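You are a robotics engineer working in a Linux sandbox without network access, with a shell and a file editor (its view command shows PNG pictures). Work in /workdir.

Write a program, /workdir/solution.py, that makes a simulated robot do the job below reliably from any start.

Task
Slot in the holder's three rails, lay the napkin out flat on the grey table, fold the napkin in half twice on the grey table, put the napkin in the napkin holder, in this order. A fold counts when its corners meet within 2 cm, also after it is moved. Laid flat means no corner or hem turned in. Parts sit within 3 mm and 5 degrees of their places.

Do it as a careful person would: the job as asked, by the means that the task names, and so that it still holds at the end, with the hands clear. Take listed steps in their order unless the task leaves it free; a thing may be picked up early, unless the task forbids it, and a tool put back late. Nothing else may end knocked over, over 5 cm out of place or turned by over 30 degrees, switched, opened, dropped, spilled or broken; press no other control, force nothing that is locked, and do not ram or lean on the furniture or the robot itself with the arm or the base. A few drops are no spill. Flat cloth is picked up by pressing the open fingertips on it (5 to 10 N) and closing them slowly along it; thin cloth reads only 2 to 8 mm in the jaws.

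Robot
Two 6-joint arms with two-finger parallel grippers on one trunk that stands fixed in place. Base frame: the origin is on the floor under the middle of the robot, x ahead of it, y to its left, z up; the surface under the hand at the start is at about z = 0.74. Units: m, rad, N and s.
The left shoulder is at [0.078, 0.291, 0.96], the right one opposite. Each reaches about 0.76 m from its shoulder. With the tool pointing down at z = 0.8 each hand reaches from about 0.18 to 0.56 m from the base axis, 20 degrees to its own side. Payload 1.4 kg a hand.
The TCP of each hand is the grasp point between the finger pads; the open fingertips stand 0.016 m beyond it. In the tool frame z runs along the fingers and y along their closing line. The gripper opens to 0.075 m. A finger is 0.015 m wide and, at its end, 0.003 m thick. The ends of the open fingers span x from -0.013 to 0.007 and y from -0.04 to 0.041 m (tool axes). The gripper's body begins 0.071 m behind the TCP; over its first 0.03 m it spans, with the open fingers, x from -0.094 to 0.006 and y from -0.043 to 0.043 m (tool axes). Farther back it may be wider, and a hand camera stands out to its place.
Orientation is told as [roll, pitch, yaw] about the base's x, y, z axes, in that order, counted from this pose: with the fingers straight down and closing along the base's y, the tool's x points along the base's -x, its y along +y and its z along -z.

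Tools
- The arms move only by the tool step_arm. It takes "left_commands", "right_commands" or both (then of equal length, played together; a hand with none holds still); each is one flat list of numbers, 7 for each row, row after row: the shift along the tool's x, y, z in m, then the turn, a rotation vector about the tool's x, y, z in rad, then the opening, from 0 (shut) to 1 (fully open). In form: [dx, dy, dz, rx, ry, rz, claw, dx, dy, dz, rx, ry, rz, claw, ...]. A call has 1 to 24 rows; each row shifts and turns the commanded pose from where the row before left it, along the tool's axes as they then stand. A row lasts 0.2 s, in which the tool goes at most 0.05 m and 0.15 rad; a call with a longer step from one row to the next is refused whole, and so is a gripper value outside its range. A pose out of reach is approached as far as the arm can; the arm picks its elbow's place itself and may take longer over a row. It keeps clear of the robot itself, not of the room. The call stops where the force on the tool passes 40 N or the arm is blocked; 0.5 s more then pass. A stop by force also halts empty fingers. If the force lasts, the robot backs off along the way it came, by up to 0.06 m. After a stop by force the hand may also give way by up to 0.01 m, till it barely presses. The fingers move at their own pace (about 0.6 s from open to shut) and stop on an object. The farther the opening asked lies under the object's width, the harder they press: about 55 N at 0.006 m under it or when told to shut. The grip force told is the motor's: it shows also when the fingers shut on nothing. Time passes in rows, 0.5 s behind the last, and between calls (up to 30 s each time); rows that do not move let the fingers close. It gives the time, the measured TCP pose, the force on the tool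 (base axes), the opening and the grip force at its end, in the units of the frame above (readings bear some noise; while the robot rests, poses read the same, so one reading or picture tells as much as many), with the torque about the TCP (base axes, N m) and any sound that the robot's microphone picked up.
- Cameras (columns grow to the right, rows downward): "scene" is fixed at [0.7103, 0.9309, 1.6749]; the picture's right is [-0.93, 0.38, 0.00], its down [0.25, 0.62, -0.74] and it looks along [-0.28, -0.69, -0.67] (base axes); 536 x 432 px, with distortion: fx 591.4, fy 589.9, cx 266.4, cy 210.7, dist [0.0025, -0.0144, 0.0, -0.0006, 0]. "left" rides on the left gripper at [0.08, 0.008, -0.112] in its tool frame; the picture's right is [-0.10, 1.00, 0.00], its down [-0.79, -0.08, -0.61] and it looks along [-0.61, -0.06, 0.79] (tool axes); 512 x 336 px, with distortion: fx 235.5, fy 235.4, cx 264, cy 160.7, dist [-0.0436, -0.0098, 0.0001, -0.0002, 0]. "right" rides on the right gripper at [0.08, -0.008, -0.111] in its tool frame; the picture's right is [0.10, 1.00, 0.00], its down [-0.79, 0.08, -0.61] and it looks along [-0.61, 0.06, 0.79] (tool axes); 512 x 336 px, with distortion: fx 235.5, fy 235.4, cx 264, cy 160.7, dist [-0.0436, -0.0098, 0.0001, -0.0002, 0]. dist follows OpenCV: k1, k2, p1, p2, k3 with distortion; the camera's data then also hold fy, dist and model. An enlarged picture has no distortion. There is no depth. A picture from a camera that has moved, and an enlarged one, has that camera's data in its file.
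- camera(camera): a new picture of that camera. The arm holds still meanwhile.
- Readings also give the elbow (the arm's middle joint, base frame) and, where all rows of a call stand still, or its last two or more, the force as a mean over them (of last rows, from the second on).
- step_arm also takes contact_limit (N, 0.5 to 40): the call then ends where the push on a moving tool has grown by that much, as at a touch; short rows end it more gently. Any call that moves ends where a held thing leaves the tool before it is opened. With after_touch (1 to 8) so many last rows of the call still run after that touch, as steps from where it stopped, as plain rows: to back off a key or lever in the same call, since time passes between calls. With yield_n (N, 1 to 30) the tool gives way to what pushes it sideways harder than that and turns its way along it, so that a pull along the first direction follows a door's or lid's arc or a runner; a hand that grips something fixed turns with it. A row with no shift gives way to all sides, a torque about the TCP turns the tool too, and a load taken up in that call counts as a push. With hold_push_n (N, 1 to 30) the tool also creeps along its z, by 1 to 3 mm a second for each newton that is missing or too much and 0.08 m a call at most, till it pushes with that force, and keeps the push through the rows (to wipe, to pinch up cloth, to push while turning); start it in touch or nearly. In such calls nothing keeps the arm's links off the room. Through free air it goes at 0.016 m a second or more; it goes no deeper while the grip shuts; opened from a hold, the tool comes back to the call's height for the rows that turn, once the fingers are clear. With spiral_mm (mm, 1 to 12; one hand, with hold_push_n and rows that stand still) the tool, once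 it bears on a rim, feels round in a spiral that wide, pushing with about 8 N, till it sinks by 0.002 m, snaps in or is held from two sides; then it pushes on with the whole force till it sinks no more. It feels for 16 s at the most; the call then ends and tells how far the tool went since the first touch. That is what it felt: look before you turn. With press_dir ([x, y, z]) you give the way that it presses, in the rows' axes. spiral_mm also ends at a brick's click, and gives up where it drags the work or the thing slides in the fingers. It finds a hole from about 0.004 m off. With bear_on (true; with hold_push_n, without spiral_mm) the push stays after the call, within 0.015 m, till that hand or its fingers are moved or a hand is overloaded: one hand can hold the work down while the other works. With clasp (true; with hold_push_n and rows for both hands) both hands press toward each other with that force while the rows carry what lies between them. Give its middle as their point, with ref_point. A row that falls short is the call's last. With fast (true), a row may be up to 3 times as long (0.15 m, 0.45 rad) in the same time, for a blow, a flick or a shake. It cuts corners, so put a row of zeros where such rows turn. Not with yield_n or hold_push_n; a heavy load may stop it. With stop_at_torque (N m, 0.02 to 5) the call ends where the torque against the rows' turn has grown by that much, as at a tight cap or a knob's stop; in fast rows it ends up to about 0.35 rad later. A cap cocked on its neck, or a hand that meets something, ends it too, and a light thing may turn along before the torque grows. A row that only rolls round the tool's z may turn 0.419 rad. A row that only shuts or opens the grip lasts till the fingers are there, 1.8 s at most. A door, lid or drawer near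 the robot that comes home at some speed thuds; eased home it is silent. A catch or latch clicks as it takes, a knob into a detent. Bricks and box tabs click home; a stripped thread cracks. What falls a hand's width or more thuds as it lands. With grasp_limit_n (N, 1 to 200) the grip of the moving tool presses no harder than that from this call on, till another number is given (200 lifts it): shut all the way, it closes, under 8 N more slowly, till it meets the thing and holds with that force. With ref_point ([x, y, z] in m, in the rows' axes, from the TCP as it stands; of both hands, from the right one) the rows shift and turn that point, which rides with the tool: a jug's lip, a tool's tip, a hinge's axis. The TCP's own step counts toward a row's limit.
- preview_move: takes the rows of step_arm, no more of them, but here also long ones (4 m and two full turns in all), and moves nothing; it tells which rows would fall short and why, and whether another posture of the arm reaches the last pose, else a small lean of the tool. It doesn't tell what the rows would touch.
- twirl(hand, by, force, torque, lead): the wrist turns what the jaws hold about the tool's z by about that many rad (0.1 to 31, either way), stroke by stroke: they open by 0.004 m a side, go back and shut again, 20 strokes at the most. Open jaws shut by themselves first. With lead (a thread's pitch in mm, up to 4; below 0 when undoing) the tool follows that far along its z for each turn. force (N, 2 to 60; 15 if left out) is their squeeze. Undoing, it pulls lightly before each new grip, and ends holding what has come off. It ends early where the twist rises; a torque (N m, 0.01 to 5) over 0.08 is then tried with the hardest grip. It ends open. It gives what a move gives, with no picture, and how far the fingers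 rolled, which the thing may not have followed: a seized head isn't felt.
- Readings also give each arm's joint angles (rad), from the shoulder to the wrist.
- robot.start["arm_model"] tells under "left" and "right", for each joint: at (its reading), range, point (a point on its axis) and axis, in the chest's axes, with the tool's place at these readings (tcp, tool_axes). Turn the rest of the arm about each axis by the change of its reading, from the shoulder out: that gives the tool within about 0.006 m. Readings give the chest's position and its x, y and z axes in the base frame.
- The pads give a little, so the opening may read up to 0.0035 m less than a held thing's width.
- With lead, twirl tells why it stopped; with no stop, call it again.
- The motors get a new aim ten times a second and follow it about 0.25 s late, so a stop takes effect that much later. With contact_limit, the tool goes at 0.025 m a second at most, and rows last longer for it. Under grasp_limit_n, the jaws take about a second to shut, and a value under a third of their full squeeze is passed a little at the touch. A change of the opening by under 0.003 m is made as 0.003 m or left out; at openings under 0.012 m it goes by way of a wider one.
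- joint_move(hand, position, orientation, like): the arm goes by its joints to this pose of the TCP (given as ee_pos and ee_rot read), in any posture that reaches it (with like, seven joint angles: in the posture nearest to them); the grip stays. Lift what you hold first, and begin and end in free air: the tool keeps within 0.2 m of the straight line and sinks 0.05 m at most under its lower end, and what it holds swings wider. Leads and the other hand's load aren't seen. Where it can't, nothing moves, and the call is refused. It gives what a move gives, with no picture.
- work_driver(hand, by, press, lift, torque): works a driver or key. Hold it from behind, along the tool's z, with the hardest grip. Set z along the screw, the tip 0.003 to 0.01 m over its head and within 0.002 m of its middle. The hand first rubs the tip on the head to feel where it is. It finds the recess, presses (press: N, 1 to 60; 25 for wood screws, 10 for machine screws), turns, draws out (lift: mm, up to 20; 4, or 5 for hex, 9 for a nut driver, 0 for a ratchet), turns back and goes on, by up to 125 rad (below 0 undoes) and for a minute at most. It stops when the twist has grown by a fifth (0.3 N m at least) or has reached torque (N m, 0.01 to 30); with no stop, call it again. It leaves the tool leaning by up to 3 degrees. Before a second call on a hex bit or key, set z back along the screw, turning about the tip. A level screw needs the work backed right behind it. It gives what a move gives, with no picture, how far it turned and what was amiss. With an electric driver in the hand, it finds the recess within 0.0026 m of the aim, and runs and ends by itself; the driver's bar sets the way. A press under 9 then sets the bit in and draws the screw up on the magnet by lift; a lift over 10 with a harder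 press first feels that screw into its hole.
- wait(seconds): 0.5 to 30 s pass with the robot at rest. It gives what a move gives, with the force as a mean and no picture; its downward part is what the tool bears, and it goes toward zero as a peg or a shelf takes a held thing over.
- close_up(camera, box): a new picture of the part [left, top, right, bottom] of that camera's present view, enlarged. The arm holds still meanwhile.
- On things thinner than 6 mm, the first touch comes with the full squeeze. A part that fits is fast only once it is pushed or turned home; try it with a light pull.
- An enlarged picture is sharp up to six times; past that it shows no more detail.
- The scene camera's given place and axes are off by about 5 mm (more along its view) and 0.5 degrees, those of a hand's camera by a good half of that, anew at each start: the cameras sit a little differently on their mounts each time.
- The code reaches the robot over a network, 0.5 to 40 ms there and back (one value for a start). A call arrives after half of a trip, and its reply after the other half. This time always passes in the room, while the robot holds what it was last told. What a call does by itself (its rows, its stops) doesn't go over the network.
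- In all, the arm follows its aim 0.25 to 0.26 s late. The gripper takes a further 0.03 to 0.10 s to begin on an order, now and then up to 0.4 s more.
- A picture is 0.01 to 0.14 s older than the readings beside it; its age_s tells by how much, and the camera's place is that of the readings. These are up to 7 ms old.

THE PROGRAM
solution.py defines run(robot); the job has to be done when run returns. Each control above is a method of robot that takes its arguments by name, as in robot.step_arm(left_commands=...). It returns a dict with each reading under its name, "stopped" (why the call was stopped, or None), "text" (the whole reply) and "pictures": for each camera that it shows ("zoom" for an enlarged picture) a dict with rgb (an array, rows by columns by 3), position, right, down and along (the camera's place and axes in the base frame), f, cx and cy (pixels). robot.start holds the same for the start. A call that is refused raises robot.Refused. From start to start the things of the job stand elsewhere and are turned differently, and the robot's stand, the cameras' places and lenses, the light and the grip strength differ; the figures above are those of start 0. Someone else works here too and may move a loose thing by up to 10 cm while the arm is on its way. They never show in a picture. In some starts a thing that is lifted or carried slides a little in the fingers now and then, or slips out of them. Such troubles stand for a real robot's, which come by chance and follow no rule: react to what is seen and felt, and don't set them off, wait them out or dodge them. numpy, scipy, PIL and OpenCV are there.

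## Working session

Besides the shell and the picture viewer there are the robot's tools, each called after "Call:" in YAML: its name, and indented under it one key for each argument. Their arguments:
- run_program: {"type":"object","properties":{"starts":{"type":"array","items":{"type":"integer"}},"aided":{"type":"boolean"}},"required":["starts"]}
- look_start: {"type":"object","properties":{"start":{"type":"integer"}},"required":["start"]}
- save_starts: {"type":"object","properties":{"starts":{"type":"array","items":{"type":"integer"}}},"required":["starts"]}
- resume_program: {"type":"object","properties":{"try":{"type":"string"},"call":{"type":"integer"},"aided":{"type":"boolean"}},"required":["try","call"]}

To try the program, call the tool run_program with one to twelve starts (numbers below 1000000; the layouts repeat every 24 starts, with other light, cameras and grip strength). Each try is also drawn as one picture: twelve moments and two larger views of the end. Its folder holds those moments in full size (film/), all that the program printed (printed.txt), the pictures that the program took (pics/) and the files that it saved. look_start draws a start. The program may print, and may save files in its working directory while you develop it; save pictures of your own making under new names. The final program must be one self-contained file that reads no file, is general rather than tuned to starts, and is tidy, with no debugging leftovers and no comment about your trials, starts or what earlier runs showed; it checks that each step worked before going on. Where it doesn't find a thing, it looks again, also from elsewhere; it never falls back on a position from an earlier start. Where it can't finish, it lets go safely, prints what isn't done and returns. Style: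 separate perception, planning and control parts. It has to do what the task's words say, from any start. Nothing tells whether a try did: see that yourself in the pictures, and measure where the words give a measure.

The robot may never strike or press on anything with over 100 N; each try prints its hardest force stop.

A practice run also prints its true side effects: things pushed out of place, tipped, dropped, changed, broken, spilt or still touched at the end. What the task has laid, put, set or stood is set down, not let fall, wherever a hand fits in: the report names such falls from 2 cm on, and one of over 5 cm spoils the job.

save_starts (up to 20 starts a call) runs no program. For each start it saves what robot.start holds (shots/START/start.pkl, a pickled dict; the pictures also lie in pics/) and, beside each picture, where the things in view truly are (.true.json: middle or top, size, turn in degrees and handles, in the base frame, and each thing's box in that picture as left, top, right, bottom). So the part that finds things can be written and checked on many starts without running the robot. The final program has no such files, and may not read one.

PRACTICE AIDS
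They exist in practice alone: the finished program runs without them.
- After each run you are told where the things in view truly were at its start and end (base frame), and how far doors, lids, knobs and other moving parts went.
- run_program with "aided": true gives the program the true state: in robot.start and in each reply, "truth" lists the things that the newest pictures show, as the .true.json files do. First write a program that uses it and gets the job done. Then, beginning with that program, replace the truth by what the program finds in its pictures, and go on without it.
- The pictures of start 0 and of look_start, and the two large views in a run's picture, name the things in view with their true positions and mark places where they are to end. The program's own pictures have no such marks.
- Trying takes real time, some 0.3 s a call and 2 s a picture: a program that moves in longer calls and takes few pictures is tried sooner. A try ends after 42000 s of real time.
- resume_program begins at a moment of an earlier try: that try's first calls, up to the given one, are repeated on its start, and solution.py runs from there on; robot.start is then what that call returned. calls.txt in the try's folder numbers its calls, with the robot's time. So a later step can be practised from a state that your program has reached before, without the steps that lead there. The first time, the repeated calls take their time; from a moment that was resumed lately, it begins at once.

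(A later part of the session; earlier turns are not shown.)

```bash
cd /workdir && cat parts/p40* parts/p42* parts/p44*
```

```text
# =============================================================================
# Planning: what the arms can reach
# =============================================================================

class Chain:
    """One arm's kinematics, from the robot's arm model. Works on the six joints that move."""

    MOVING = [0, 1, 3, 4, 5, 6]
    MARGIN = np.array([0.05, 0.06, 0.05, 0.05, 0.05, 0.08])
    LEAST_BEND = 0.25
    HAND = np.array([[-0.044, 0, -0.125, 0.036], [0.085, 0, -0.122, 0.018], [0.03, 0, -0.122, 0.018],
                     [-0.003, 0, -0.005, 0.022], [-0.012, 0, -0.045, 0.032]]
                    + [[x, y, -0.085, 0.024] for x in (-0.074, -0.016) for y in (-0.026, 0.026)])

    def __init__(self, model, chest):
        self.zero = np.array(model["at"])[self.MOVING]
        self.points = chest @ np.array(model["point"])[self.MOVING]
        self.axes = np.array([unit(a) for a in np.array(model["axis"])[self.MOVING]]) @ chest.R.T
        self.tool = chest @ Pose(model["tcp"], Rotation.from_matrix(np.array(model["tool_axes"]).T).as_matrix())
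        self.low, self.high = (np.array(model["range"])[self.MOVING].T + [self.MARGIN, -self.MARGIN])
        upper, fore = unit(self.points[2] - self.points[1]), unit(self.points[3] - self.points[2])
        self.low[2] = self.zero[2] - np.arccos(upper @ fore) + self.LEAST_BEND
        self.base = self.points[0]

    def frames(self, q):
        """The tool's pose, and each joint's axis and a point on it."""
        R, p, axes, points = np.eye(3), np.zeros(3), [], []
        for axis, point, angle in zip(self.axes, self.points, q - self.zero):
            axes.append(R @ axis)
            points.append(R @ point + p)
            R = R @ rot(axis * angle)
            p = points[-1] - R @ point
        return Pose(p, R) @ self.tool, np.array(axes), np.array(points)

    def forward(self, q):
        return self.frames(q)[0]

    def jacobian(self, q, point=(0.0, 0.0, 0.0)):
        """The tool's pose, and how the joints shift this point of it and turn it."""
        tool, axes, points = self.frames(q)
        return tool, np.vstack([np.cross(axes, tool @ point - points).T, axes.T])

    def body(self, q):
        """Balls that cover the arm, from the shoulder to the fingers and the camera: rows of x, y, z and radius."""
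        tool, axes, joints = self.frames(q)
        links = np.vstack([np.linspace(joints[1], joints[2], 6), np.linspace(joints[2], joints[3], 7)[1:],
                           joints[4] + 0.015 * axes[4], joints[5]])
        return np.vstack([np.c_[links, np.full(len(links), 0.038)], np.c_[tool @ self.HAND[:, :3], self.HAND[:, 3]]])

    def off_stand(self, q):
        """How far the hand keeps from the robot's own stand."""
        x, y, z, radius = self.body(q)[9:].T
        shelf = np.hypot(np.maximum(x - STAND_FRONT, 0), np.maximum(np.abs(z - STAND_Z) - STAND_HALF, 0))
        return float((np.minimum(shelf, np.hypot(x, y) - 0.04) - radius).min())

    def offset_by(self, offsets):
        """This chain for joints that truly stand so much beyond their readings."""
        other = copy.copy(self)
        other.zero = self.zero - offsets
        return other

    def solve(self, pose, q=None):
        """The joint angles for a pose, and whether they reach it. If not, the fingertips' place comes before the axes."""
        watch()  #DEV
        tip = pose @ FINGERTIP
        if q is None:
            side, out = self.axes[0, 2], heading(pose @ [-0.044, 0, -0.166] - self.base)
            roll = wrap(heading(pose.R[:, 1]) - np.pi / 2 - out)
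            q = np.array([side * out, 0.5, 1.6, 0.8, np.pi / 2, -side * roll])
        q = np.clip(q, self.low, self.high)
        aim = pose.R
        for count in range(34):
            tool, slopes = self.jacobian(q, FINGERTIP)
            aim = tool.R if count == 28 else aim
            error = np.r_[tip - tool @ FINGERTIP, rotvec(aim @ tool.R.T)]
            if norm(error) < 1e-4:
                break
            weights = np.r_[[1.0] * 3, [0.1 if count < 4 else 0.03] * 3]
            slopes, pull, free = slopes * weights[:, None], error * weights, np.ones(6, bool)
            for _ in range(3):
                step = np.linalg.solve((slopes * free).T @ (slopes * free) + 5e-5 * np.eye(6), (slopes * free).T @ pull)
                stuck = (q <= self.low) & (step < 0) | (q >= self.high) & (step > 0)
                if not stuck.any():
                    break
                free &= ~stuck
            room = np.where(step > 0, self.high - q, q - self.low) + 1e-4
            step *= min(1.0, (np.minimum(room + (room < 2e-4), 0.4) / np.maximum(np.abs(step), 1e-9)).min())
            q = np.clip(q + step * (0.5 if 10 < count < 28 else 1.0), self.low, self.high)
        return q, norm(error[:3]) < 1e-3 and norm(rotvec(pose.R @ tool.R.T)) < 4e-3

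    def nearest(self, pose):
        """The reachable pose that is nearest to this one."""
        return self.forward(self.solve(pose)[0])

    def reaches(self, pose):
        return self.solve(pose)[1]


def tip_pose(tip, axes):
    """The tool's pose that has its fingertips at this point."""
    return Pose(np.asarray(tip, float) - axes @ FINGERTIP, axes)


def outward(arm, point):
    return direction(heading(np.asarray(point) - arm.chain.base))


def carry_pose(tip, yaw):
    return tip_pose(tip, tool_axes(yaw))


def arms_apart(joints):
    """The gap between two arms at these joint angles."""
    one, two = (arm.chain.body(q) for arm, q in joints.items())
    return float((np.linalg.norm(one[:, None, :3] - two[None, :, :3], axis=-1) - one[:, None, 3] - two[None, :, 3]).min())


def clearance(poses):
    return arms_apart({arm: arm.chain.solve(pose)[0] for arm, pose in poses.items()})


def route_clearance(joints, stages):
    """The least gap between the arms, or one and the stand, on swings through stages of joint angles."""
    gaps = []
    for stage in stages:
        for part in np.linspace(0.1, 1, 10):
            now = {arm: q + part * (stage.get(arm, q) - q) for arm, q in joints.items()}
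            gaps += [arms_apart(now)] + [arm.chain.off_stand(now[arm]) + 0.013 for arm in stage]
        joints = {**joints, **stage}
    return min(gaps)


def pinch_poses(arm, point, yaw, swerve):
    """Reachable poses with both fingertips level at this point, turned from yaw by swerve at most.

    Yields each with its cost, the best first."""
    turns, leans = np.arange(-int(swerve / 0.13), int(swerve / 0.13) + 1) * 0.13, np.arange(-6, 7) * 0.1
    out = outward(arm, point)
    for cost, turn, lean in sorted((abs(turn) + 1.2 * abs(lean), turn, lean) for turn in turns for lean in leans):
        pose = tip_pose(point, tool_axes(yaw + turn, lean * direction(yaw + turn)))
        wrist = pose @ [-0.044, 0.0, -0.185] - arm.chain.base
        if norm(wrist[:2]) < 0.545 and abs(wrap(yaw + turn - heading(wrist))) < 2.0:
            q, reached = arm.chain.solve(pose.shifted(0.008 * out))
            if reached and arm.chain.off_stand(q) > 0.018:
                yield pose, cost


def view_pose(arm, target, yaw, height, slant=0.31):
    """A reachable pose from which the arm's camera, about so high, sees the target clear of the fingers."""
    sight = unit([-0.3, 0.0, 0.95])
    for back in np.arange(0.0, 0.4, 0.03):
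        for lift in (height, height - 0.03, height - 0.06):
            eye = target + lift * (UP - slant * direction(yaw)) - back * outward(arm, target)
            eye[0] = max(eye[0], NEAREST_X)
            axes = tool_axes(yaw)
            turn = np.cross(axes @ sight, unit(target - eye))
            axes = rot(unit(turn) * np.arcsin(norm(turn))) @ axes
            pose = Pose(eye - axes @ arm.mount.p, axes)
            q, reached = arm.chain.solve(pose)
            if reached and pose.p[0] > NEAREST_X and pose.p[2] > TABLE_Z + 0.1 and arm.chain.off_stand(q) > 0.02:
                return pose
    return None


def rest_pose(arm):
    return carry_pose([0.29, 0.42 * arm.side, 0.94], 0.0)


def tool_yaw(pose):
    """The yaw that tool_axes takes for this pose, lean aside."""
    lean = np.cross(-UP, pose.R[:, 2])
    upright = rot(-unit(lean) * np.arccos(np.clip(-pose.R[2, 2], -1, 1))) @ pose.R
    return heading(-upright[:, 0])


# =============================================================================
# Planning: where to take the napkin
# =============================================================================

class Grip:
    """A pinch of cloth next to a tip of its outline. The fingers close along the hem that runs toward `toward`."""

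    def __init__(self, arm, corner, toward, opening=0.046):
        self.arm, self.corner, self.toward, self.opening = arm, corner, toward, opening
        self.pose, self.cost = None, np.inf

    @property
    def point(self):
        return self.pose @ FINGERTIP

    @property
    def at_corner(self):
        return self.corner.flaw < 2.2

    @property
    def hem(self):
        return max(self.corner.hems, key=lambda hem: hem @ self.toward)

    def place(self, cloth, holder, margin=0.004):
        """Finds the pinch nearest to the tip that has both fingers on the cloth. Tells whether there is one."""
        tip, inward, hem = self.corner.point, self.corner.inward, self.hem
        out = heading(outward(self.arm, tip))
        yaw = out + wrap(heading(hem) + np.pi / 2 - out, np.pi) if self.at_corner else out
        first = next(pinch_poses(self.arm, tip + 0.03 * inward, yaw, 1.3), None)
        if first is None:
            return False
        axes, self.cost = first[0].R, first[1]
        along = unit(np.cross(axes[:, 1], UP))
        pads = np.array([side * self.opening / 2 * axes[:, 1] + s * along for side in (-1, 1) for s in (-0.006, 0.006)])
        shifts = Chart((-0.06, -0.06), (0.06, 0.06), 0.002).points(0.0).reshape(-1, 3)
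        depth = ndimage.distance_transform_edt(cloth) * TABLE_CHART.cell
        index = TABLE_CHART.index((tip + shifts)[:, None] + pads)
        fits = ndimage.map_coordinates(depth, np.moveaxis(index, -1, 0), order=1).min(axis=1) > margin
        fits &= np.abs(holder.inverse() @ ((tip + shifts)[:, None] + pads))[..., :2].max(axis=-1).min(axis=1) > BASE_HALF + 0.012
        if not fits.any():
            return False
        costs = np.linalg.norm(shifts, axis=1) + self.at_corner * np.abs(np.cross(shifts, hem)[:, 2])
        self.pose = tip_pose(at_height(tip + shifts[fits][costs[fits].argmin()], TABLE_Z), axes)
        return True


def backed_off(pose, back=0.09):
    return pose.shifted(-back * pose.R[:, 2])


def grip_choices(napkin):
    """The corner-like tips, and the outermost points all round."""
    choices = [corner for corner in napkin.corners if corner.flaw < 3.5]
    for angle in np.arange(0, 2 * np.pi, np.pi / 6):
        tip = napkin.points[(napkin.points @ direction(angle)).argmax()]
        if all(norm(tip - other.point) > 0.03 for other in choices):
            inward = unit(napkin.points[np.linalg.norm(napkin.points - tip, axis=1) < 0.04].mean(axis=0) - tip)
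            choices.append(Corner(tip, inward, (inward, inward), 4.5))
    return choices


def choose_grips(napkin, left, right, holder, shun=()):
    """A grip for each hand, as likely as can be on two corners of one hem. None if there is no pair."""
    choices, pairs = grip_choices(napkin), []
    for one in choices:
        for two in choices:
            line, span = unit(two.point - one.point), norm(two.point - one.point)
            if span < 0.16 or line[1] > -0.1:
                continue
            sides = [np.cross(line, corner.inward)[2] for corner in (one, two)]
            cost = sum(np.clip(corner.flaw, 1.2, 4.5) for corner in (one, two))
            cost += 6 * max(0.0, NAPKIN_SIDE - span) + 60 * max(0.0, span - NAPKIN_SIDE - 0.025)
            cost += 0.8 * (1 + line[1]) - 1.5 * min(sides[0] * sides[1], 0.5) - 0.3 * min(sides)
            cost += sum(2.0 for corner in (one, two) for tip in shun if norm(corner.point - tip) < 0.025)
            pairs.append((cost, len(pairs), Grip(left, one, line), Grip(right, two, -line)))
    beyond = set()
    for _, _, *grips in sorted(pairs)[:40]:
        for grip in grips:
            if (grip.arm, grip.corner) in beyond or not grip.place(napkin.mask, holder):
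                beyond.add((grip.arm, grip.corner))
                break
        else:
            held = grips[0].pose.shifted(0.03 * grips[0].toward + 0.02 * UP)
            if min(clearance({left: held, right: pose}) for pose in (grips[1].pose, backed_off(grips[1].pose))) > 0.025:
                return grips
    return None


def choose_tow(napkin, arms, holder, shun=()):
    """A grip for one hand, on the likeliest corner that it reaches. None if there is none."""
    for corner in sorted(grip_choices(napkin), key=lambda c: c.flaw + sum(2.0 for tip in shun if norm(c.point - tip) < 0.025)):
        for arm in sorted(arms, key=lambda arm: norm((corner.point - arm.chain.base)[:2])):
            grip = Grip(arm, corner, corner.inward)
            if grip.place(napkin.mask, holder):
                return grip
    return None
```

```bash
cd /workdir && cat parts/p60* parts/p70*
```

```text
# =============================================================================
# Control: the arms
# =============================================================================

class Halt(Exception):
    """A step that cannot be finished."""


class Arm:
    """One arm's readings and commands.

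    goal is where the tool is meant to be. The pose that the robot is told, aim, leads it by
    what the joints' friction takes, and by what a wanted push on the work takes."""

    BEHIND = np.array([-10, -27, -13, -16, -15, -18]) * 1e-3
    AHEAD = np.array([10, 20, 15, 13, 15, 18]) * 1e-3
    PLAY = np.array([3.2, 1.1, 0.0, 1.6, 2.5, 3.7]) * 1e-3
    STIFFNESS = np.array([80.0, 80.0, 80.0, 10.0, 10.0, 10.0])

    def __init__(self, name, start):
        self.name, self.side = name, 1 if name == "left" else -1
        chest = Pose(start["chest position"], np.array(start["chest axes"]).T)
        self.told = self.chain = Chain(start["arm_model"][name], chest)
        tool = Pose(start[name + "_ee_pos"], Rotation.from_euler("xyz", start[name + "_ee_rot"]).as_matrix() @ FINGERS_DOWN)
        self.told_mount = self.mount = tool.inverse() @ View(start["pictures"][name]).pose
        self.opening, self.lead = JAW_TRAVEL, np.zeros(6)
        self.read(start)
        self.restart()

    def read(self, reply):
        self.motors = np.array(reply[self.name + "_joint angles"])[Chain.MOVING]
        self.width = reply[self.name + "_gripper_width"]
        self.squeeze = reply[self.name + "_gripper_force"]

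    def read_camera(self, camera):
        """Takes the joint angles from the pose that is told with a picture."""
        tool, slopes = self.told.jacobian(self.motors)
        error = tool.error_to(camera @ self.told_mount.inverse())
        self.motors = self.motors + np.linalg.lstsq(slopes, error, rcond=1e-3)[0]

    def calibrate(self, offsets, mount):
        self.chain = self.told.offset_by(offsets)
        self.mount = self.told_mount.turned(mount[3:]).shifted(mount[:3])
        self.goal = self.chain.forward(self.goal_q)

    @property
    def q(self):
        return self.motors - self.PLAY * np.clip(self.lead / self.AHEAD, -1, 1)

    @property
    def pose(self):
        return self.chain.forward(self.q)

    def restart(self):
        """Takes the command to lie where the arm is."""
        self.aim_q, self.lead, self.push = self.motors, np.zeros(6), np.zeros(3)
        self.stay()

    def stay(self):
        """Makes the place that the arm has got to its goal."""
        self.goal_q, self.goal = self.q, self.pose

    def advance(self, q, push):
        """Moves the goal on to these joint angles, and gives the aim that brings the arm there."""
        self.lead = np.clip(self.lead + 5 * (q - self.goal_q), self.BEHIND, self.AHEAD)
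        (self.goal, slopes), self.goal_q, self.push = self.chain.jacobian(q), q, push
        return q + self.lead + slopes[:3].T @ push / self.STIFFNESS

    def trim(self):
        """The aim that takes out what is left of the error in free air."""
        error = self.goal_q - self.q
        lag = np.clip(self.aim_q - self.q, 1.6 * self.BEHIND, 1.6 * self.AHEAD)
        self.aim_q = self.q + lag
        lead = np.where(error > 0, np.maximum(lag, 0.8 * self.AHEAD), np.minimum(lag, 0.8 * self.BEHIND))
        self.lead = np.where(np.abs(error) > 0.0015, lead, lag - error)
        return self.goal_q + self.lead

    @property
    def tip(self):
        return self.pose @ FINGERTIP

    @property
    def miss(self):
        return self.goal @ FINGERTIP - self.tip


class Way:
    """A waypoint: the tool's pose, the jaws' opening and the force to push with. None keeps the pose or opening."""

    def __init__(self, pose=None, opening=None, push=(0.0, 0.0, 0.0), swing=False):
        self.pose, self.opening, self.push, self.swing = pose, opening, np.array(push, float), swing


class Rig:
    """The robot's arms and cameras."""

    def __init__(self, robot):
        self.robot = robot
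        self.arms = {name: Arm(name, robot.start) for name in HANDS}
        self.left, self.right = self.arms["left"], self.arms["right"]
        self.grey = {name: View(picture).grey for name, picture in robot.start["pictures"].items()}
        self.reply = robot.start

    def other(self, arm):
        return self.left if arm is self.right else self.right

    def read(self, reply):
        self.reply = reply
        for arm in self.arms.values():
            arm.read(reply)

    def look(self, camera, box=None):
        if box is None:
            reply = self.robot.camera(camera=camera)
        else:
            reply = self.robot.close_up(camera=camera, box=[int(v) for v in box])
        picture = reply["pictures"][camera if box is None else "zoom"]
        view = View(picture, self.grey[camera])
        if camera in self.arms:
            arm = self.arms[camera]
            arm.read_camera(view.pose)
            view.pose = arm.pose @ arm.mount
            view.mark_fingers(arm.pose, arm.width)
        for arm in self.arms.values():
            if arm.name != camera:
                view.mark_balls(arm.chain.body(arm.q))
        record(self, camera, picture, reply, view)  #DEV
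        return view

    def move(self, *legs, speed=0.035, settle=0.0, free=True, **options):
        """Runs legs, each a dict from arm to Way, the arms in step. speed is in metres a row.

        With settle, it corrects the end till it is that near. A move in free air that falls short
        is tried once more. Tells whether it ran to its end."""
        tracks = {arm: [] for arm in self.arms.values() if any(arm in leg for leg in legs)}
        for number, leg in enumerate(legs):
            count = max(self.rows_for(arm, way, speed) for arm, way in leg.items())
            parts = np.arange(1, count + 1) / count
            if number == len(legs) - 1 and count > 1:
                parts = np.r_[parts[:-1], 1 - 0.3 / count, 1.0]
            for arm, track in tracks.items():
                track += self.track(arm, leg.get(arm, Way(push=arm.push)), parts)
        ends = {arm: Way(arm.goal, arm.opening) for arm in tracks}
        done = self.play(tracks, **options)
        if free:
            short = [arm for arm, end in ends.items() if end.pose.gap(arm.pose)[0] > 0.02 or end.pose.gap(arm.pose)[1] > 0.12]
            if short: log('SHORT', [(a.name, ends[a].pose.gap(a.pose)) for a in short])  #DEV
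            for arm in short:
                arm.restart()
            if short and not self.reply["stopped"]:
                self.move(ends, speed=speed, free=False)
                done = all(end.pose.gap(arm.pose)[0] < 0.025 for arm, end in ends.items())
        if done and settle:
            self.settle(list(tracks), settle)
        return done

    def go(self, arm, pose=None, opening=None, push=(0.0, 0.0, 0.0), swing=False, **options):
        return self.move({arm: Way(pose, opening, push, swing)}, **options)

    def settle(self, arms, within, tries=3):
        for _ in range(tries):
            off = [arm for arm in arms if norm(arm.miss) > within or arm.goal.gap(arm.pose)[1] > 8 * within]
            if not off:
                return
            self.play({arm: [(arm.trim(), arm.opening)] for arm in off})

    @staticmethod
    def rows_for(arm, way, speed):
        q = arm.goal_q if way.pose is None else arm.chain.solve(way.pose, None if way.swing else arm.goal_q)[0]
        shift, turn = arm.goal.gap(arm.chain.forward(q))
        turn = max(turn, np.abs(q - arm.goal_q).max() * (1.0 if way.swing else 0.5))
        jaws = 0.0 if way.opening is None else abs(way.opening - arm.opening)
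        return int(np.ceil(max(shift / speed, turn / min(0.13, 6 * speed), norm(way.push - arm.push) / 4,
                               jaws / speed if speed < 0.01 else 0.0, 0.5)))

    @staticmethod
    def track(arm, way, parts):
        """The aims and openings of one leg: straight, or by the joints if it is a swing."""
        begin, begin_q, push, opening = arm.goal, arm.goal_q, arm.push, arm.opening
        end = begin if way.pose is None else way.pose
        end_q = arm.chain.solve(end)[0] if way.swing else None
        arm.opening = opening if way.opening is None else float(np.clip(way.opening, 0, JAW_TRAVEL))
        rows = []
        for part in parts:
            if way.swing:
                q = begin_q + part * (end_q - begin_q)
            else:
                q = arm.chain.solve(begin.toward(end, part), arm.goal_q)[0]
                if part == 1 and norm(arm.chain.forward(q) @ FINGERTIP - end @ FINGERTIP) > .004: log('UNREACHED', arm.name, end.p, arm.chain.forward(q).gap(end))  #DEV
            rows.append((arm.advance(q, push + part * (way.push - push)), opening + part * (arm.opening - opening)))
        return rows

    def play(self, tracks, **options):
        """Sends tracks of (aim, opening) as rows that keep to the robot's limits."""
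        rows = {arm: [] for arm in tracks}
        last = {arm: arm.aim_q for arm in tracks}
        for aims in zip(*tracks.values()):
            gaps = [arm.told.forward(last[arm]).gap(arm.told.forward(q)) for arm, (q, _) in zip(tracks, aims)]
            count = int(np.ceil(max(max(shift / 0.047, turn / 0.143, 0.5) for shift, turn in gaps)))
            for arm, (q, opening) in zip(tracks, aims):
                for before, after in zip(np.linspace(last[arm], q, count + 1), np.linspace(last[arm], q, count + 1)[1:]):
                    step = arm.told.forward(before).inverse() @ arm.told.forward(after)
                    rows[arm].append((after, [*step.p, *rotvec(step.R), opening / JAW_TRAVEL]))
                last[arm] = q
        for first in range(0, len(next(iter(rows.values()))), 24):
            chunks = {arm: rows[arm][first:first + 24] for arm in rows}
            self.read(self.robot.step_arm(**{arm.name + "_commands": [float(v) for _, row in chunk for v in row]
                                             for arm, chunk in chunks.items()}, **options))
            for arm, chunk in chunks.items():
                arm.aim_q = chunk[-1][0]
            trace(self, chunks)  #DEV
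            if self.reply["stopped"]:
                for arm in chunks:
                    arm.restart()
                return False
        return True


# =============================================================================
# The job: looking round
# =============================================================================

class Bench:
    """The robot at the table: gets about, looks, and keeps track of the holder."""

    TRAVEL_Z = TABLE_Z + 0.11

    def __init__(self, robot):
        self.rig = Rig(robot)
        self.arms = list(self.rig.arms.values())
        self.calibration = None
        self.slotted = []

    @property
    def holder(self):
        return self.calibration.holder

    @property
    def keep_out(self):
        """The part of the table's plan beyond the holder, where other pink things stand."""
        return TABLE_CHART.points(TABLE_Z)[..., 1] > self.holder.p[1] + BASE_HALF

    def travel(self, goals, opening=None, settle=0.0):
        """Takes the arms to these poses, rising clear of the table first and keeping clear of each other."""
        rise = {arm: Way(arm.goal.shifted((self.TRAVEL_Z - arm.tip[2]) * UP)) for arm in goals
                if arm.tip[2] < self.TRAVEL_Z - 0.03}
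        joints = {arm: arm.chain.solve(rise[arm].pose, arm.goal_q)[0] if arm in rise else arm.goal_q for arm in self.arms}
        singly = [{arm: pose} for arm, pose in goals.items()]
        aside = {arm: rest_pose(arm) for arm in self.arms if arm in goals or arm.tip[2] > self.TRAVEL_Z - 0.03 and arm.opening > 0}
        routes = [[goals], singly, singly[::-1]] + [[{arm: pose}, goals] for arm, pose in aside.items()] + [[aside, goals]]
        best = (-np.inf, None)
        for route in routes:
            gap = route_clearance(joints, [{arm: arm.chain.solve(pose)[0] for arm, pose in stage.items()} for stage in route])
            best = (gap, route) if gap > best[0] + 0.003 else best
            if gap > 0.025:
                break
        if best[0] < .025 or best[1] is not routes[0]: log(f'  ROUTE gap {best[0]:.3f}', [[a.name for a in s] for s in best[1]])  #DEV
        swings = [{arm: Way(pose, opening if arm in goals else None, swing=True) for arm, pose in stage.items()} for stage in best[1]]
        return self.rig.move(*([rise] if rise else []), *swings, speed=0.04, settle=settle)

    def rest(self, arms):
        away = {arm: rest_pose(arm) for arm in arms if norm(rest_pose(arm).p - arm.pose.p) > 0.03}
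        if away:
            self.travel(away)

    def sight_holder(self, arm, view):
        """Measures the holder in a hand's picture. Gives its pose in that picture, or None."""
        slack = np.r_[[0.02] * 3, [0.08] * 3]
        rails = [self.holder @ place for place in self.slotted]
        guess, score = spot_holder(view, self.holder)
        if score < 0.12:
            return None
        seen, agree, spread = fit_holder(view, guess, slack, rails=rails)
        log(f'  holder {arm.name} score {score:.2f} agree {agree}')  #DEV
        if agree < 90:
            return None
        self.calibration.add_holder(arm, view, seen, spread)
        return seen

    def find_holder(self):
        """Finds the holder, and learns from pictures of it where the hands truly are."""
        DEV['tag'] = 'cal'  #DEV
        self.rest(self.arms)
        holder, score = max((spot_holder(self.rig.look(camera)) for camera in ("scene",) + HANDS), key=lambda s: s[1])
        if score < 0.15:
            raise Halt("the holder was not found")
        self.calibration = Calibration(self.arms, holder)
        for arm in (self.rig.right, self.rig.left):
            views = []
            for turn, height in ((0.0, 0.36), (1.3, 0.34), (0.7, 0.25), (-0.7, 0.25), (-1.4, 0.34)):
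                pose = view_pose(arm, self.holder.p, heading(outward(arm, self.holder.p)) + turn * arm.side, height)
                if pose is not None:
                    self.travel({arm: pose})
                    views.append(self.rig.look(arm.name))
                    self.sight_holder(arm, views[-1])
            self.calibration.add_fingertips(arm, views)
            if arm is self.rig.right:
                self.rest([arm])
        log('CAL', (self.calibration.state * 1000).round(0))  #DEV

    def survey(self, near):
        """Looks at the napkin from both sides, and again where part of it was not seen."""
        rig, sights, napkin = self.rig, [], None
        goals = {arm: view_pose(arm, near + [0.0, 0.1 * arm.side, 0.0], -arm.side * np.pi / 2, 0.36, 0.5)
                 for arm in self.arms}
        for _ in range(5):
            goals = {arm: pose for arm, pose in goals.items() if pose is not None}
            if not goals:
                break
            self.travel(goals, JAW_TRAVEL)
            sights += [Sight(rig.look(arm.name)) for arm in goals]
            napkin = Napkin(sights, self.keep_out)
            if not napkin.found or len(napkin.unseen) < 40:
                break
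            gap = napkin.unseen[np.linalg.norm(napkin.unseen - napkin.unseen.mean(axis=0), axis=1).argmin()]
            arm = rig.left if gap[1] > 0.05 else rig.right
            self.rest([rig.other(arm)])
            goals = {arm: view_pose(arm, gap, heading(outward(arm, gap)), 0.35)}
        return napkin
```

```bash
cd /workdir && cat parts/p72* parts/p74* exp.py; cat lib.py plan.py sheet.py build.py ed.py
```

```text
# =============================================================================
# The job: handling cloth
# =============================================================================

def tilted(pose, angle):
    """The pose with one finger lowered and the other raised."""
    return pose.turned(angle * unit(np.cross(pose.R[:, 1], UP)), pose @ FINGERTIP)


class ClothHands:
    """Pinches, lifts and lays the napkin."""

    PRESS = 8.0
    HOLDS = 0.0006

    def __init__(self, bench):
        self.bench, self.rig = bench, bench.rig

    def touch_down(self, poses):
        """Lowers the fingertips from just over the table onto it. Gives the poses at the height where they stand."""
        for depth in (0.007, 0.016):
            down = {arm: Way(pose.shifted(-depth * UP)) for arm, pose in poses.items()
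                    if depth < 0.01 or arm.miss[2] > -0.0035}
            if down:
                self.rig.move(down, speed=0.012, free=False)
        for arm in poses:
            arm.stay()
        return {arm: tip_pose(arm.tip, pose.R) for arm, pose in poses.items()}

    def pinch(self, poses, opening, flat=True):
        """Presses the open fingertips on the cloth, rocks them till both bear, and shuts them. Gives the arms that hold none."""
        rig = self.rig
        rig.move({arm: Way(pose.shifted(0.015 * UP), opening) for arm, pose in poses.items()}, speed=0.025, settle=0.002)
        DEV['tag'] = 'low'; [rig.look(a.name) for a in poses]  #DEV
        standing = self.touch_down(poses)
        rig.move(*[{arm: Way(tilted(pose, 0.01 * part), push=-self.PRESS * UP) for arm, pose in standing.items()}
                   for part in (1.0, 1.1, -1.0, -1.1, 0.0, 0.1)], speed=0.05, free=False)
        for arm in poses:
            log('  pressed', arm.name, ((arm.tip - poses[arm] @ FINGERTIP) * 1000).round(1), 'tilt %.1f' % np.degrees(arm.pose.R[2, 1]))  #DEV
            if flat:
                self.bench.calibration.add_touch(arm, TABLE_Z + 0.001)
            arm.stay()
        for _ in range(2):
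            if rig.move({arm: Way(opening=0.0, push=-0.9 * self.PRESS * UP) for arm in poses},
                        *[{arm: Way(push=-part * self.PRESS * UP) for arm in poses} for part in (0.85, 0.8)],
                        speed=0.009, free=False):
                break
        rig.move({arm: Way(arm.goal.shifted(0.012 * UP)) for arm in poses}, speed=0.012)
        DEV['tag'] = 'shut'; [rig.look(a.name) for a in poses]  #DEV
        log('  widths', {a.name: a.width for a in poses}, opening)  #DEV
        return [arm for arm in poses if arm.width < self.HOLDS]

    def let_go(self, arms, opening=0.04):
        self.rig.move({arm: Way(arm.goal.shifted(0.001 * UP), opening) for arm in arms},
                      *[{arm: Way(arm.goal.shifted(rise * UP)) for arm in arms} for rise in (0.002, 0.004)],
                      {arm: Way(backed_off(arm.goal.shifted(0.04 * UP), 0.04)) for arm in arms}, speed=0.025)

    def smooth_out(self, ways, opening):
        """Lets go on the table so that each hand's outer finger draws its pleat out along that hand's way."""
        poses = {arm: tilted(arm.goal, -0.05 * np.sign(arm.goal.R[:, 1] @ way) - np.arcsin(arm.goal.R[2, 1])) for arm, way in ways.items()}
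        standing = self.touch_down({arm: tip_pose(at_height(pose @ FINGERTIP, TABLE_Z + 0.002), pose.R) for arm, pose in poses.items()})
        DEV['tag'] = 'laid'; [self.rig.look(a.name) for a in ways]  #DEV
        self.rig.move({arm: Way(push=-2.5 * UP) for arm in ways},
                      *[{arm: Way(pose.shifted(part * opening / 2 * ways[arm]), min(part, 1.0) * opening, -2.5 * UP)
                         for arm, pose in standing.items()} for part in (0.3, 0.6, 0.9, 1.2, 1.35)], speed=0.03, free=False)
        DEV['tag'] = 'smoothed'; [self.rig.look(a.name) for a in ways]  #DEV
        for arm in ways:
            arm.stay()
        self.rig.move({arm: Way(arm.goal.shifted(0.015 * UP)) for arm in ways},
                      {arm: Way(backed_off(arm.goal.shifted(0.04 * UP), 0.04)) for arm in ways}, speed=0.025)

    @staticmethod
    def abreast(yaws, middle, across, span):
        """The leg that holds the hands so far apart about a middle; across points to the left hand."""
        return {arm: Way(carry_pose(middle + arm.side * span / 2 * across, yaw)) for arm, yaw in yaws.items()}

    def stretch(self, yaws, middle, across, span, most):
        """Draws the hands apart till the cloth between them is taut. Gives that span."""
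        left, right = self.rig.left, self.rig.right
        reached = (left.tip - right.tip) @ across
        while span < most:
            span, before = span + 0.02, reached
            self.rig.move(self.abreast(yaws, middle, across, span), speed=0.015, free=False)
            reached = (left.tip - right.tip) @ across
            log(f'  stretch {span:.3f} reached {reached:.3f}', left.width, right.width)  #DEV
            if reached < span - 0.02 or reached < min(span - 0.008, before + 0.011):
                break
        return reached


class Spreader:
    """Lays the napkin out flat: takes two corners, lets it hang from them and draws it down on the table."""

    HANG = 0.35

    def __init__(self, bench):
        self.bench, self.rig, self.hands = bench, bench.rig, ClothHands(bench)

    def aim(self, grip, within):
        """Finds the grip's tip again from close by. Tells whether the cloth is still there."""
        self.bench.travel({grip.arm: backed_off(grip.pose)}, JAW_TRAVEL)
        DEV['tag'] = 'hover'  #DEV
        sight = Sight(self.rig.look(grip.arm.name))
        region = np.linalg.norm(TABLE_CHART.points(TABLE_Z) - grip.point, axis=-1) < 0.06
        near = [corner for corner in sight.corners(region) if norm(corner.point - grip.corner.point) < within]
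        if near:
            corner = min(near, key=lambda c: c.flaw + 50 * norm(c.point - grip.corner.point))
            log('  re-aim', grip.arm.name, ((corner.point - grip.corner.point) * 1000).round(), f'{grip.corner.flaw:.1f} -> {corner.flaw:.1f}')  #DEV
            corner.flaw = min(corner.flaw, max(grip.corner.flaw, corner.flaw - 1.0))
            grip.corner = corner
        return grip.place(sight.cloth, self.bench.holder)

    def take(self, grip):
        for tilt in (0.0, 0.02, -0.02, 0.0):
            if not self.aim(grip, 0.045):
                return False
            if not self.hands.pinch({grip.arm: tilted(grip.pose, tilt)}, grip.opening, grip.at_corner):
                return True
            grip.opening += 0.004
        return False

    def take_both(self, grips):
        first, second = grips
        if not self.take(first):
            return False
        self.rig.go(first.arm, first.arm.goal.shifted(0.03 * first.toward), speed=0.02)
        return self.take(second)

    def tow(self, grip):
        """Draws the napkin out by one corner, along the table. Gives where it then lies."""
        holder, arm = self.bench.holder.p, grip.arm
        first, last = holder[1] - 0.2, holder[1] - 0.56
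        first, last = (first, last) if arm is self.rig.right else (max(last, -0.25), first)
        x, yaw = max(holder[0] - 0.09, 0.42), tool_yaw(grip.pose)
        self.bench.rest([self.rig.other(arm)])
        self.rig.move(*[{arm: Way(carry_pose(tip, yaw))} for tip in (
            at_height(grip.point, TABLE_Z + 0.15), [x, first, TABLE_Z + self.HANG], [x, last, TABLE_Z + 0.015])], speed=0.03)
        self.hands.let_go([arm])
        return np.array([x, (first + last) / 2, TABLE_Z])

    def hang_and_lay(self, grips):
        """Lets the napkin hang from both grips and lays it down, trailing behind them. Gives where it then lies."""
        rig, hands, holder = self.rig, self.hands, self.bench.holder.p
        neat = all(grip.at_corner for grip in grips)
        away = not neat or sum(np.cross(grips[0].toward, grip.corner.inward)[2] for grip in grips) < 0
        way, across = direction(0.0 if away else np.pi), direction(np.pi / 2)
        begin = {grip.arm: tool_yaw(grip.pose) for grip in grips}
        yaws = {grip.arm: np.clip(begin[grip.arm] + wrap(heading(-grip.arm.side * across) - heading(
            grip.hem if grip.at_corner else grip.toward)), -0.8, 0.8) for grip in grips}
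        near, left_y = max(holder[0] - 0.26, 0.275), holder[1] - BASE_HALF - 0.025
        span = min(norm(rig.left.tip - rig.right.tip), 0.2)
        top = np.array([0.29 if away else near + 0.37, left_y - NAPKIN_SIDE / 2, TABLE_Z + self.HANG])
        lifted = {arm: at_height(arm.tip, TABLE_Z + 0.13) for arm in yaws}
        ends = {arm: top + arm.side * span / 2 * across for arm in yaws}
        rig.move(*[{arm: Way(carry_pose(lifted[arm] + part * (ends[arm] - lifted[arm]), begin[arm] + part * (yaws[arm] - begin[arm])))
                    for arm in yaws} for part in np.linspace(0, 1, 4)], speed=0.03)
        span = hands.stretch(yaws, top, across, span, 0.4)
        DEV['tag'] = 'hang'; rig.look('scene'); napkin_truth(f'hang span {span:.3f} away {away} yaws {np.round(list(yaws.values()), 2)}')  #DEV
        end = np.array([near + 0.36 * away, left_y - max(NAPKIN_SIDE / 2, span / 2 + 0.05), TABLE_Z + 0.012])
        low = end + 0.012 * UP - 0.015 * way
        rig.move(*[hands.abreast(yaws, top + part * (low - top), across, span) for part in np.linspace(0.2, 1, 5)],
                 hands.abreast(yaws, end, across, span), speed=0.025, free=False)
        if away:
            hands.let_go(list(yaws))
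        else:
            hands.smooth_out({arm: arm.side * across for arm in yaws}, 0.046)
        return end - 0.15 * way
def run(robot):
    DEV['limit']=2000; DEV['truth']=robot.start.get('truth')
    b=Bench(Counted(robot)); rig=b.rig; b.find_holder(); sp=Spreader(b)
    near=b.holder.p+[-.06,-.37,0]; shun=[]
    for k in range(6):
        DEV['tag']=f'survey{k}'; n=b.survey(near); napkin_truth(f'round {k} area {n.area:.4f}')
        sheet,faults=measure_sheet(n,[NAPKIN_SIDE/2]*2); log('SHEET',sheet.frame.p,round(sheet.frame.yaw,2),sheet.half*2,'unseen',np.isnan(faults).sum(),'worst',np.sort(np.nan_to_num(faults))[::-1][:4]*1000)
        log('corners',[(tuple((c.point[:2]*1000).round().astype(int).tolist()),round(c.flaw,1)) for c in n.corners if c.flaw<3.5])
        checkpoint(b,f'r{k}',near=n.centre); near=n.centre
        if k==5 or truth('napkin')[0]['lies_open']>.975 or time.time()-DEV['t0']>1500: break
        g=choose_grips(n,rig.left,rig.right,b.holder,shun)
        if g is None:
            g=choose_tow(n,b.arms,b.holder,shun); log('TOW',g.arm.name,g.corner.point,g.corner.flaw)
            if sp.take(g): near=sp.tow(g); shun=[]
            else: shun.append(g.corner.point)
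            continue
        log('GRIPS',[(x.corner.point[:2].round(3).tolist(),round(float(x.corner.flaw),1),round(float(x.cost),2)) for x in g])
        if sp.take_both(g): near=sp.hang_and_lay(g); shun=[]
        else: log('TAKE FAILED'); shun+=[x.corner.point for x in g if x.arm.width<.0006 or x.arm.width>.02][:1]; sp.hands.let_go([a for a in b.arms if a.opening==0] or [rig.left])
import glob,pickle,json,sys,time,os
src=''.join(open(f).read() for f in sorted(glob.glob('/workdir/parts/p[0-9]*.py')))
exec(compile(src,'all_parts','exec'))
from grid import grid
np.set_printoptions(precision=4, suppress=True, linewidth=170)
def big(v,s=1): return cv2.resize(v.rgb[...,::-1].copy(),None,fx=s,fy=s,interpolation=cv2.INTER_CUBIC)
def dots(im,P,col,s=1,r=1):
    for p in np.reshape(P,(-1,2)): cv2.circle(im,tuple((((p+.5)*s-.5)*16).astype(int)),int(r*16),col,-1,cv2.LINE_AA,4)
def text(im,t,y=14): cv2.putText(im,t,(3,y),0,0.5,(0,0,0),3); cv2.putText(im,t,(3,y),0,0.5,(0,255,255),1)
def load(f):
    d=pickle.load(open(f,'rb')); d['pic']['rgb']=cv2.imdecode(d['pic']['rgb'],1)[...,::-1].copy(); d['view']=View(d['pic'],d['grey']); d['file']=f
    d['pose']={h:Pose(d['r'][h+'_ee_pos'],Rotation.from_euler('xyz',d['r'][h+'_ee_rot']).as_matrix()@FINGERS_DOWN) for h in HANDS}
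    if 'cal' in d: d['view'].pose=Pose(*d['cal']); d['pose']={h:Pose(*d['tools'][h]) for h in HANDS}
    if d['cam']!='scene': d['view'].mark_fingers(d['pose'][d['cam']],d['r'][d['cam']+'_gripper_width'])
    if 'fingers' in d: d['view'].fingers=np.unpackbits(d['fingers']).reshape(d['view'].light.shape)>0
    return d
def recs(run): return [load(f) for f in sorted(glob.glob(f'/workdir/runs/{run}/rec/*.pkl'))]
def shot(k):
    return pickle.load(open(f'/workdir/shots/{k}/start.pkl','rb')), json.load(open(f'/workdir/shots/{k}/pics/000_scene.true.json'))['things']
# python3 plan.py runglob tagprefix [cols] : top-down mosaics of the surveys
from lib import *
import itertools
ims=[]; cols=int(sys.argv[3]) if len(sys.argv)>3 else 4; cell=float(sys.argv[4]) if len(sys.argv)>4 else .0015
for run in sorted(sum([glob.glob('runs/'+g) for g in sys.argv[1].split(',')],[])):
    R=[]
    for f in sorted(glob.glob(run+'/rec/*.pkl')):
        d=pickle.load(open(f,'rb'))
        if d['cam']!='scene' and any(d['tag'].startswith(t) for t in sys.argv[2].split(',')): R.append((int(f[-7:-4]),d['tag'],f))
    groups=[]
    for n,t,f in R:
        if groups and groups[-1][-1][1]==t and n-groups[-1][-1][0]<=1: groups[-1].append((n,t,f))
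        else: groups.append([(n,t,f)])
    for g in groups:
        D=[load(f) for _,_,f in g]; S=[Sight(d['view']) for d in D]; ko=np.zeros(TABLE_CHART.shape,bool); n=Napkin(S)
        c=n.centre if n.found else np.array([.42,-.1,0]); ch=Chart(c-.24,c+.24,cell); P=ch.points(TABLE_Z+.001)
        best=np.full(ch.shape,np.inf); im=np.zeros(ch.shape+(3,),np.uint8)
        for d in D:
            v=d['view']; px=v.project(P); dist=np.linalg.norm(P-v.pose.p,axis=-1); dist[~v.shows(px)|(v.sample(v.fingers,px)>0)|((P-v.pose.p)@v.pose.R[:,2]<.6*dist)]=np.inf
            m=dist<best; best[m]=dist[m]; im[m]=np.dstack([v.sample(v.rgb[...,k],px) for k in (2,1,0)])[m]
        im=np.clip(im*(150/max(np.median(im[np.isfinite(best)]),60)),0,255).astype(np.uint8)
        T=[t for d in D for t in (d['truth'] or []) if t['name']=='napkin']
        if T:
            for p in np.array(T[0]['own_corners']): dots(im,ch.index(p)[::-1],(0,255,0),1,2)
        im=im[::-1,::-1].copy(); text(im,f"{run.split('start')[-1]}:{g[0][0]} {g[0][1]} {T[0]['lies_open'] if T else ''}"); ims.append(im)
grid(ims,'view/a.png',cols); print(len(ims))
# python3 sheet.py run cols scale [first last | cam= | tag=] : contact sheet of recorded pictures
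from lib import *
runs=sorted(glob.glob('/workdir/runs/'+sys.argv[1])); cols=int(sys.argv[2]); sc=float(sys.argv[3]); sel=sys.argv[4:]
ims=[]
for run in runs:
    for f in sorted(glob.glob(run+'/rec/*.pkl')):
        n=int(f[-7:-4]); d=pickle.load(open(f,'rb')); ok=True
        for s in sel:
            if s.startswith('cam='): ok&=d['cam'] in s[4:].split(',')
            elif s.startswith('tag='): ok&=any(d['tag'].startswith(t) for t in s[4:].split(','))
            elif '-' in s: a,b=s.split('-'); ok&=int(a)<=n<=int(b)
            else: ok&=n in map(int,s.split(','))
        if not ok: continue
        im=cv2.imdecode(d['pic']['rgb'],1); im=cv2.resize(im,None,fx=sc,fy=sc,interpolation=cv2.INTER_AREA if sc<1 else cv2.INTER_CUBIC)
        text(im,f"{run.split('start')[-1]}:{n} {d['cam'][0]} {d['tag']}"); ims.append(im)
grid(ims,'view/a.png',cols); print(len(ims))
import sys,glob,re
src=''.join(open(f).read() for f in sorted(glob.glob('/workdir/parts/p[0-9]*.py')))
if len(sys.argv)>1 and sys.argv[1]!='final':
    for a in sys.argv[1:]: src+='\n'+open(a).read()
else:
    src=''.join(l for l in src.splitlines(True) if not l.rstrip().endswith('#DEV'))
open('/workdir/solution.py','w').write(src); compile(src,'solution.py','exec'); print(len(src.splitlines()),'lines')
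import glob
def sub(p,a,b,n=1):
    p=glob.glob(f'/workdir/parts/{p}*.py')[0] if not p.endswith('.py') else p
    s=open(p).read(); assert s.count(a)>=1,(p,a); assert n==0 or s.count(a)==n,(p,a,s.count(a)); open(p,'w').write(s.replace(a,b))
def cut(p,a,b,new=''):
    """replace from marker a up to (not including) marker b (None = end of file)"""
    p=glob.glob(f'/workdir/parts/{p}*.py')[0] if not p.endswith('.py') else p
    s=open(p).read(); i=s.index(a); j=len(s) if b is None else s.index(b,i+1); open(p,'w').write(s[:i]+new+s[j:])
```

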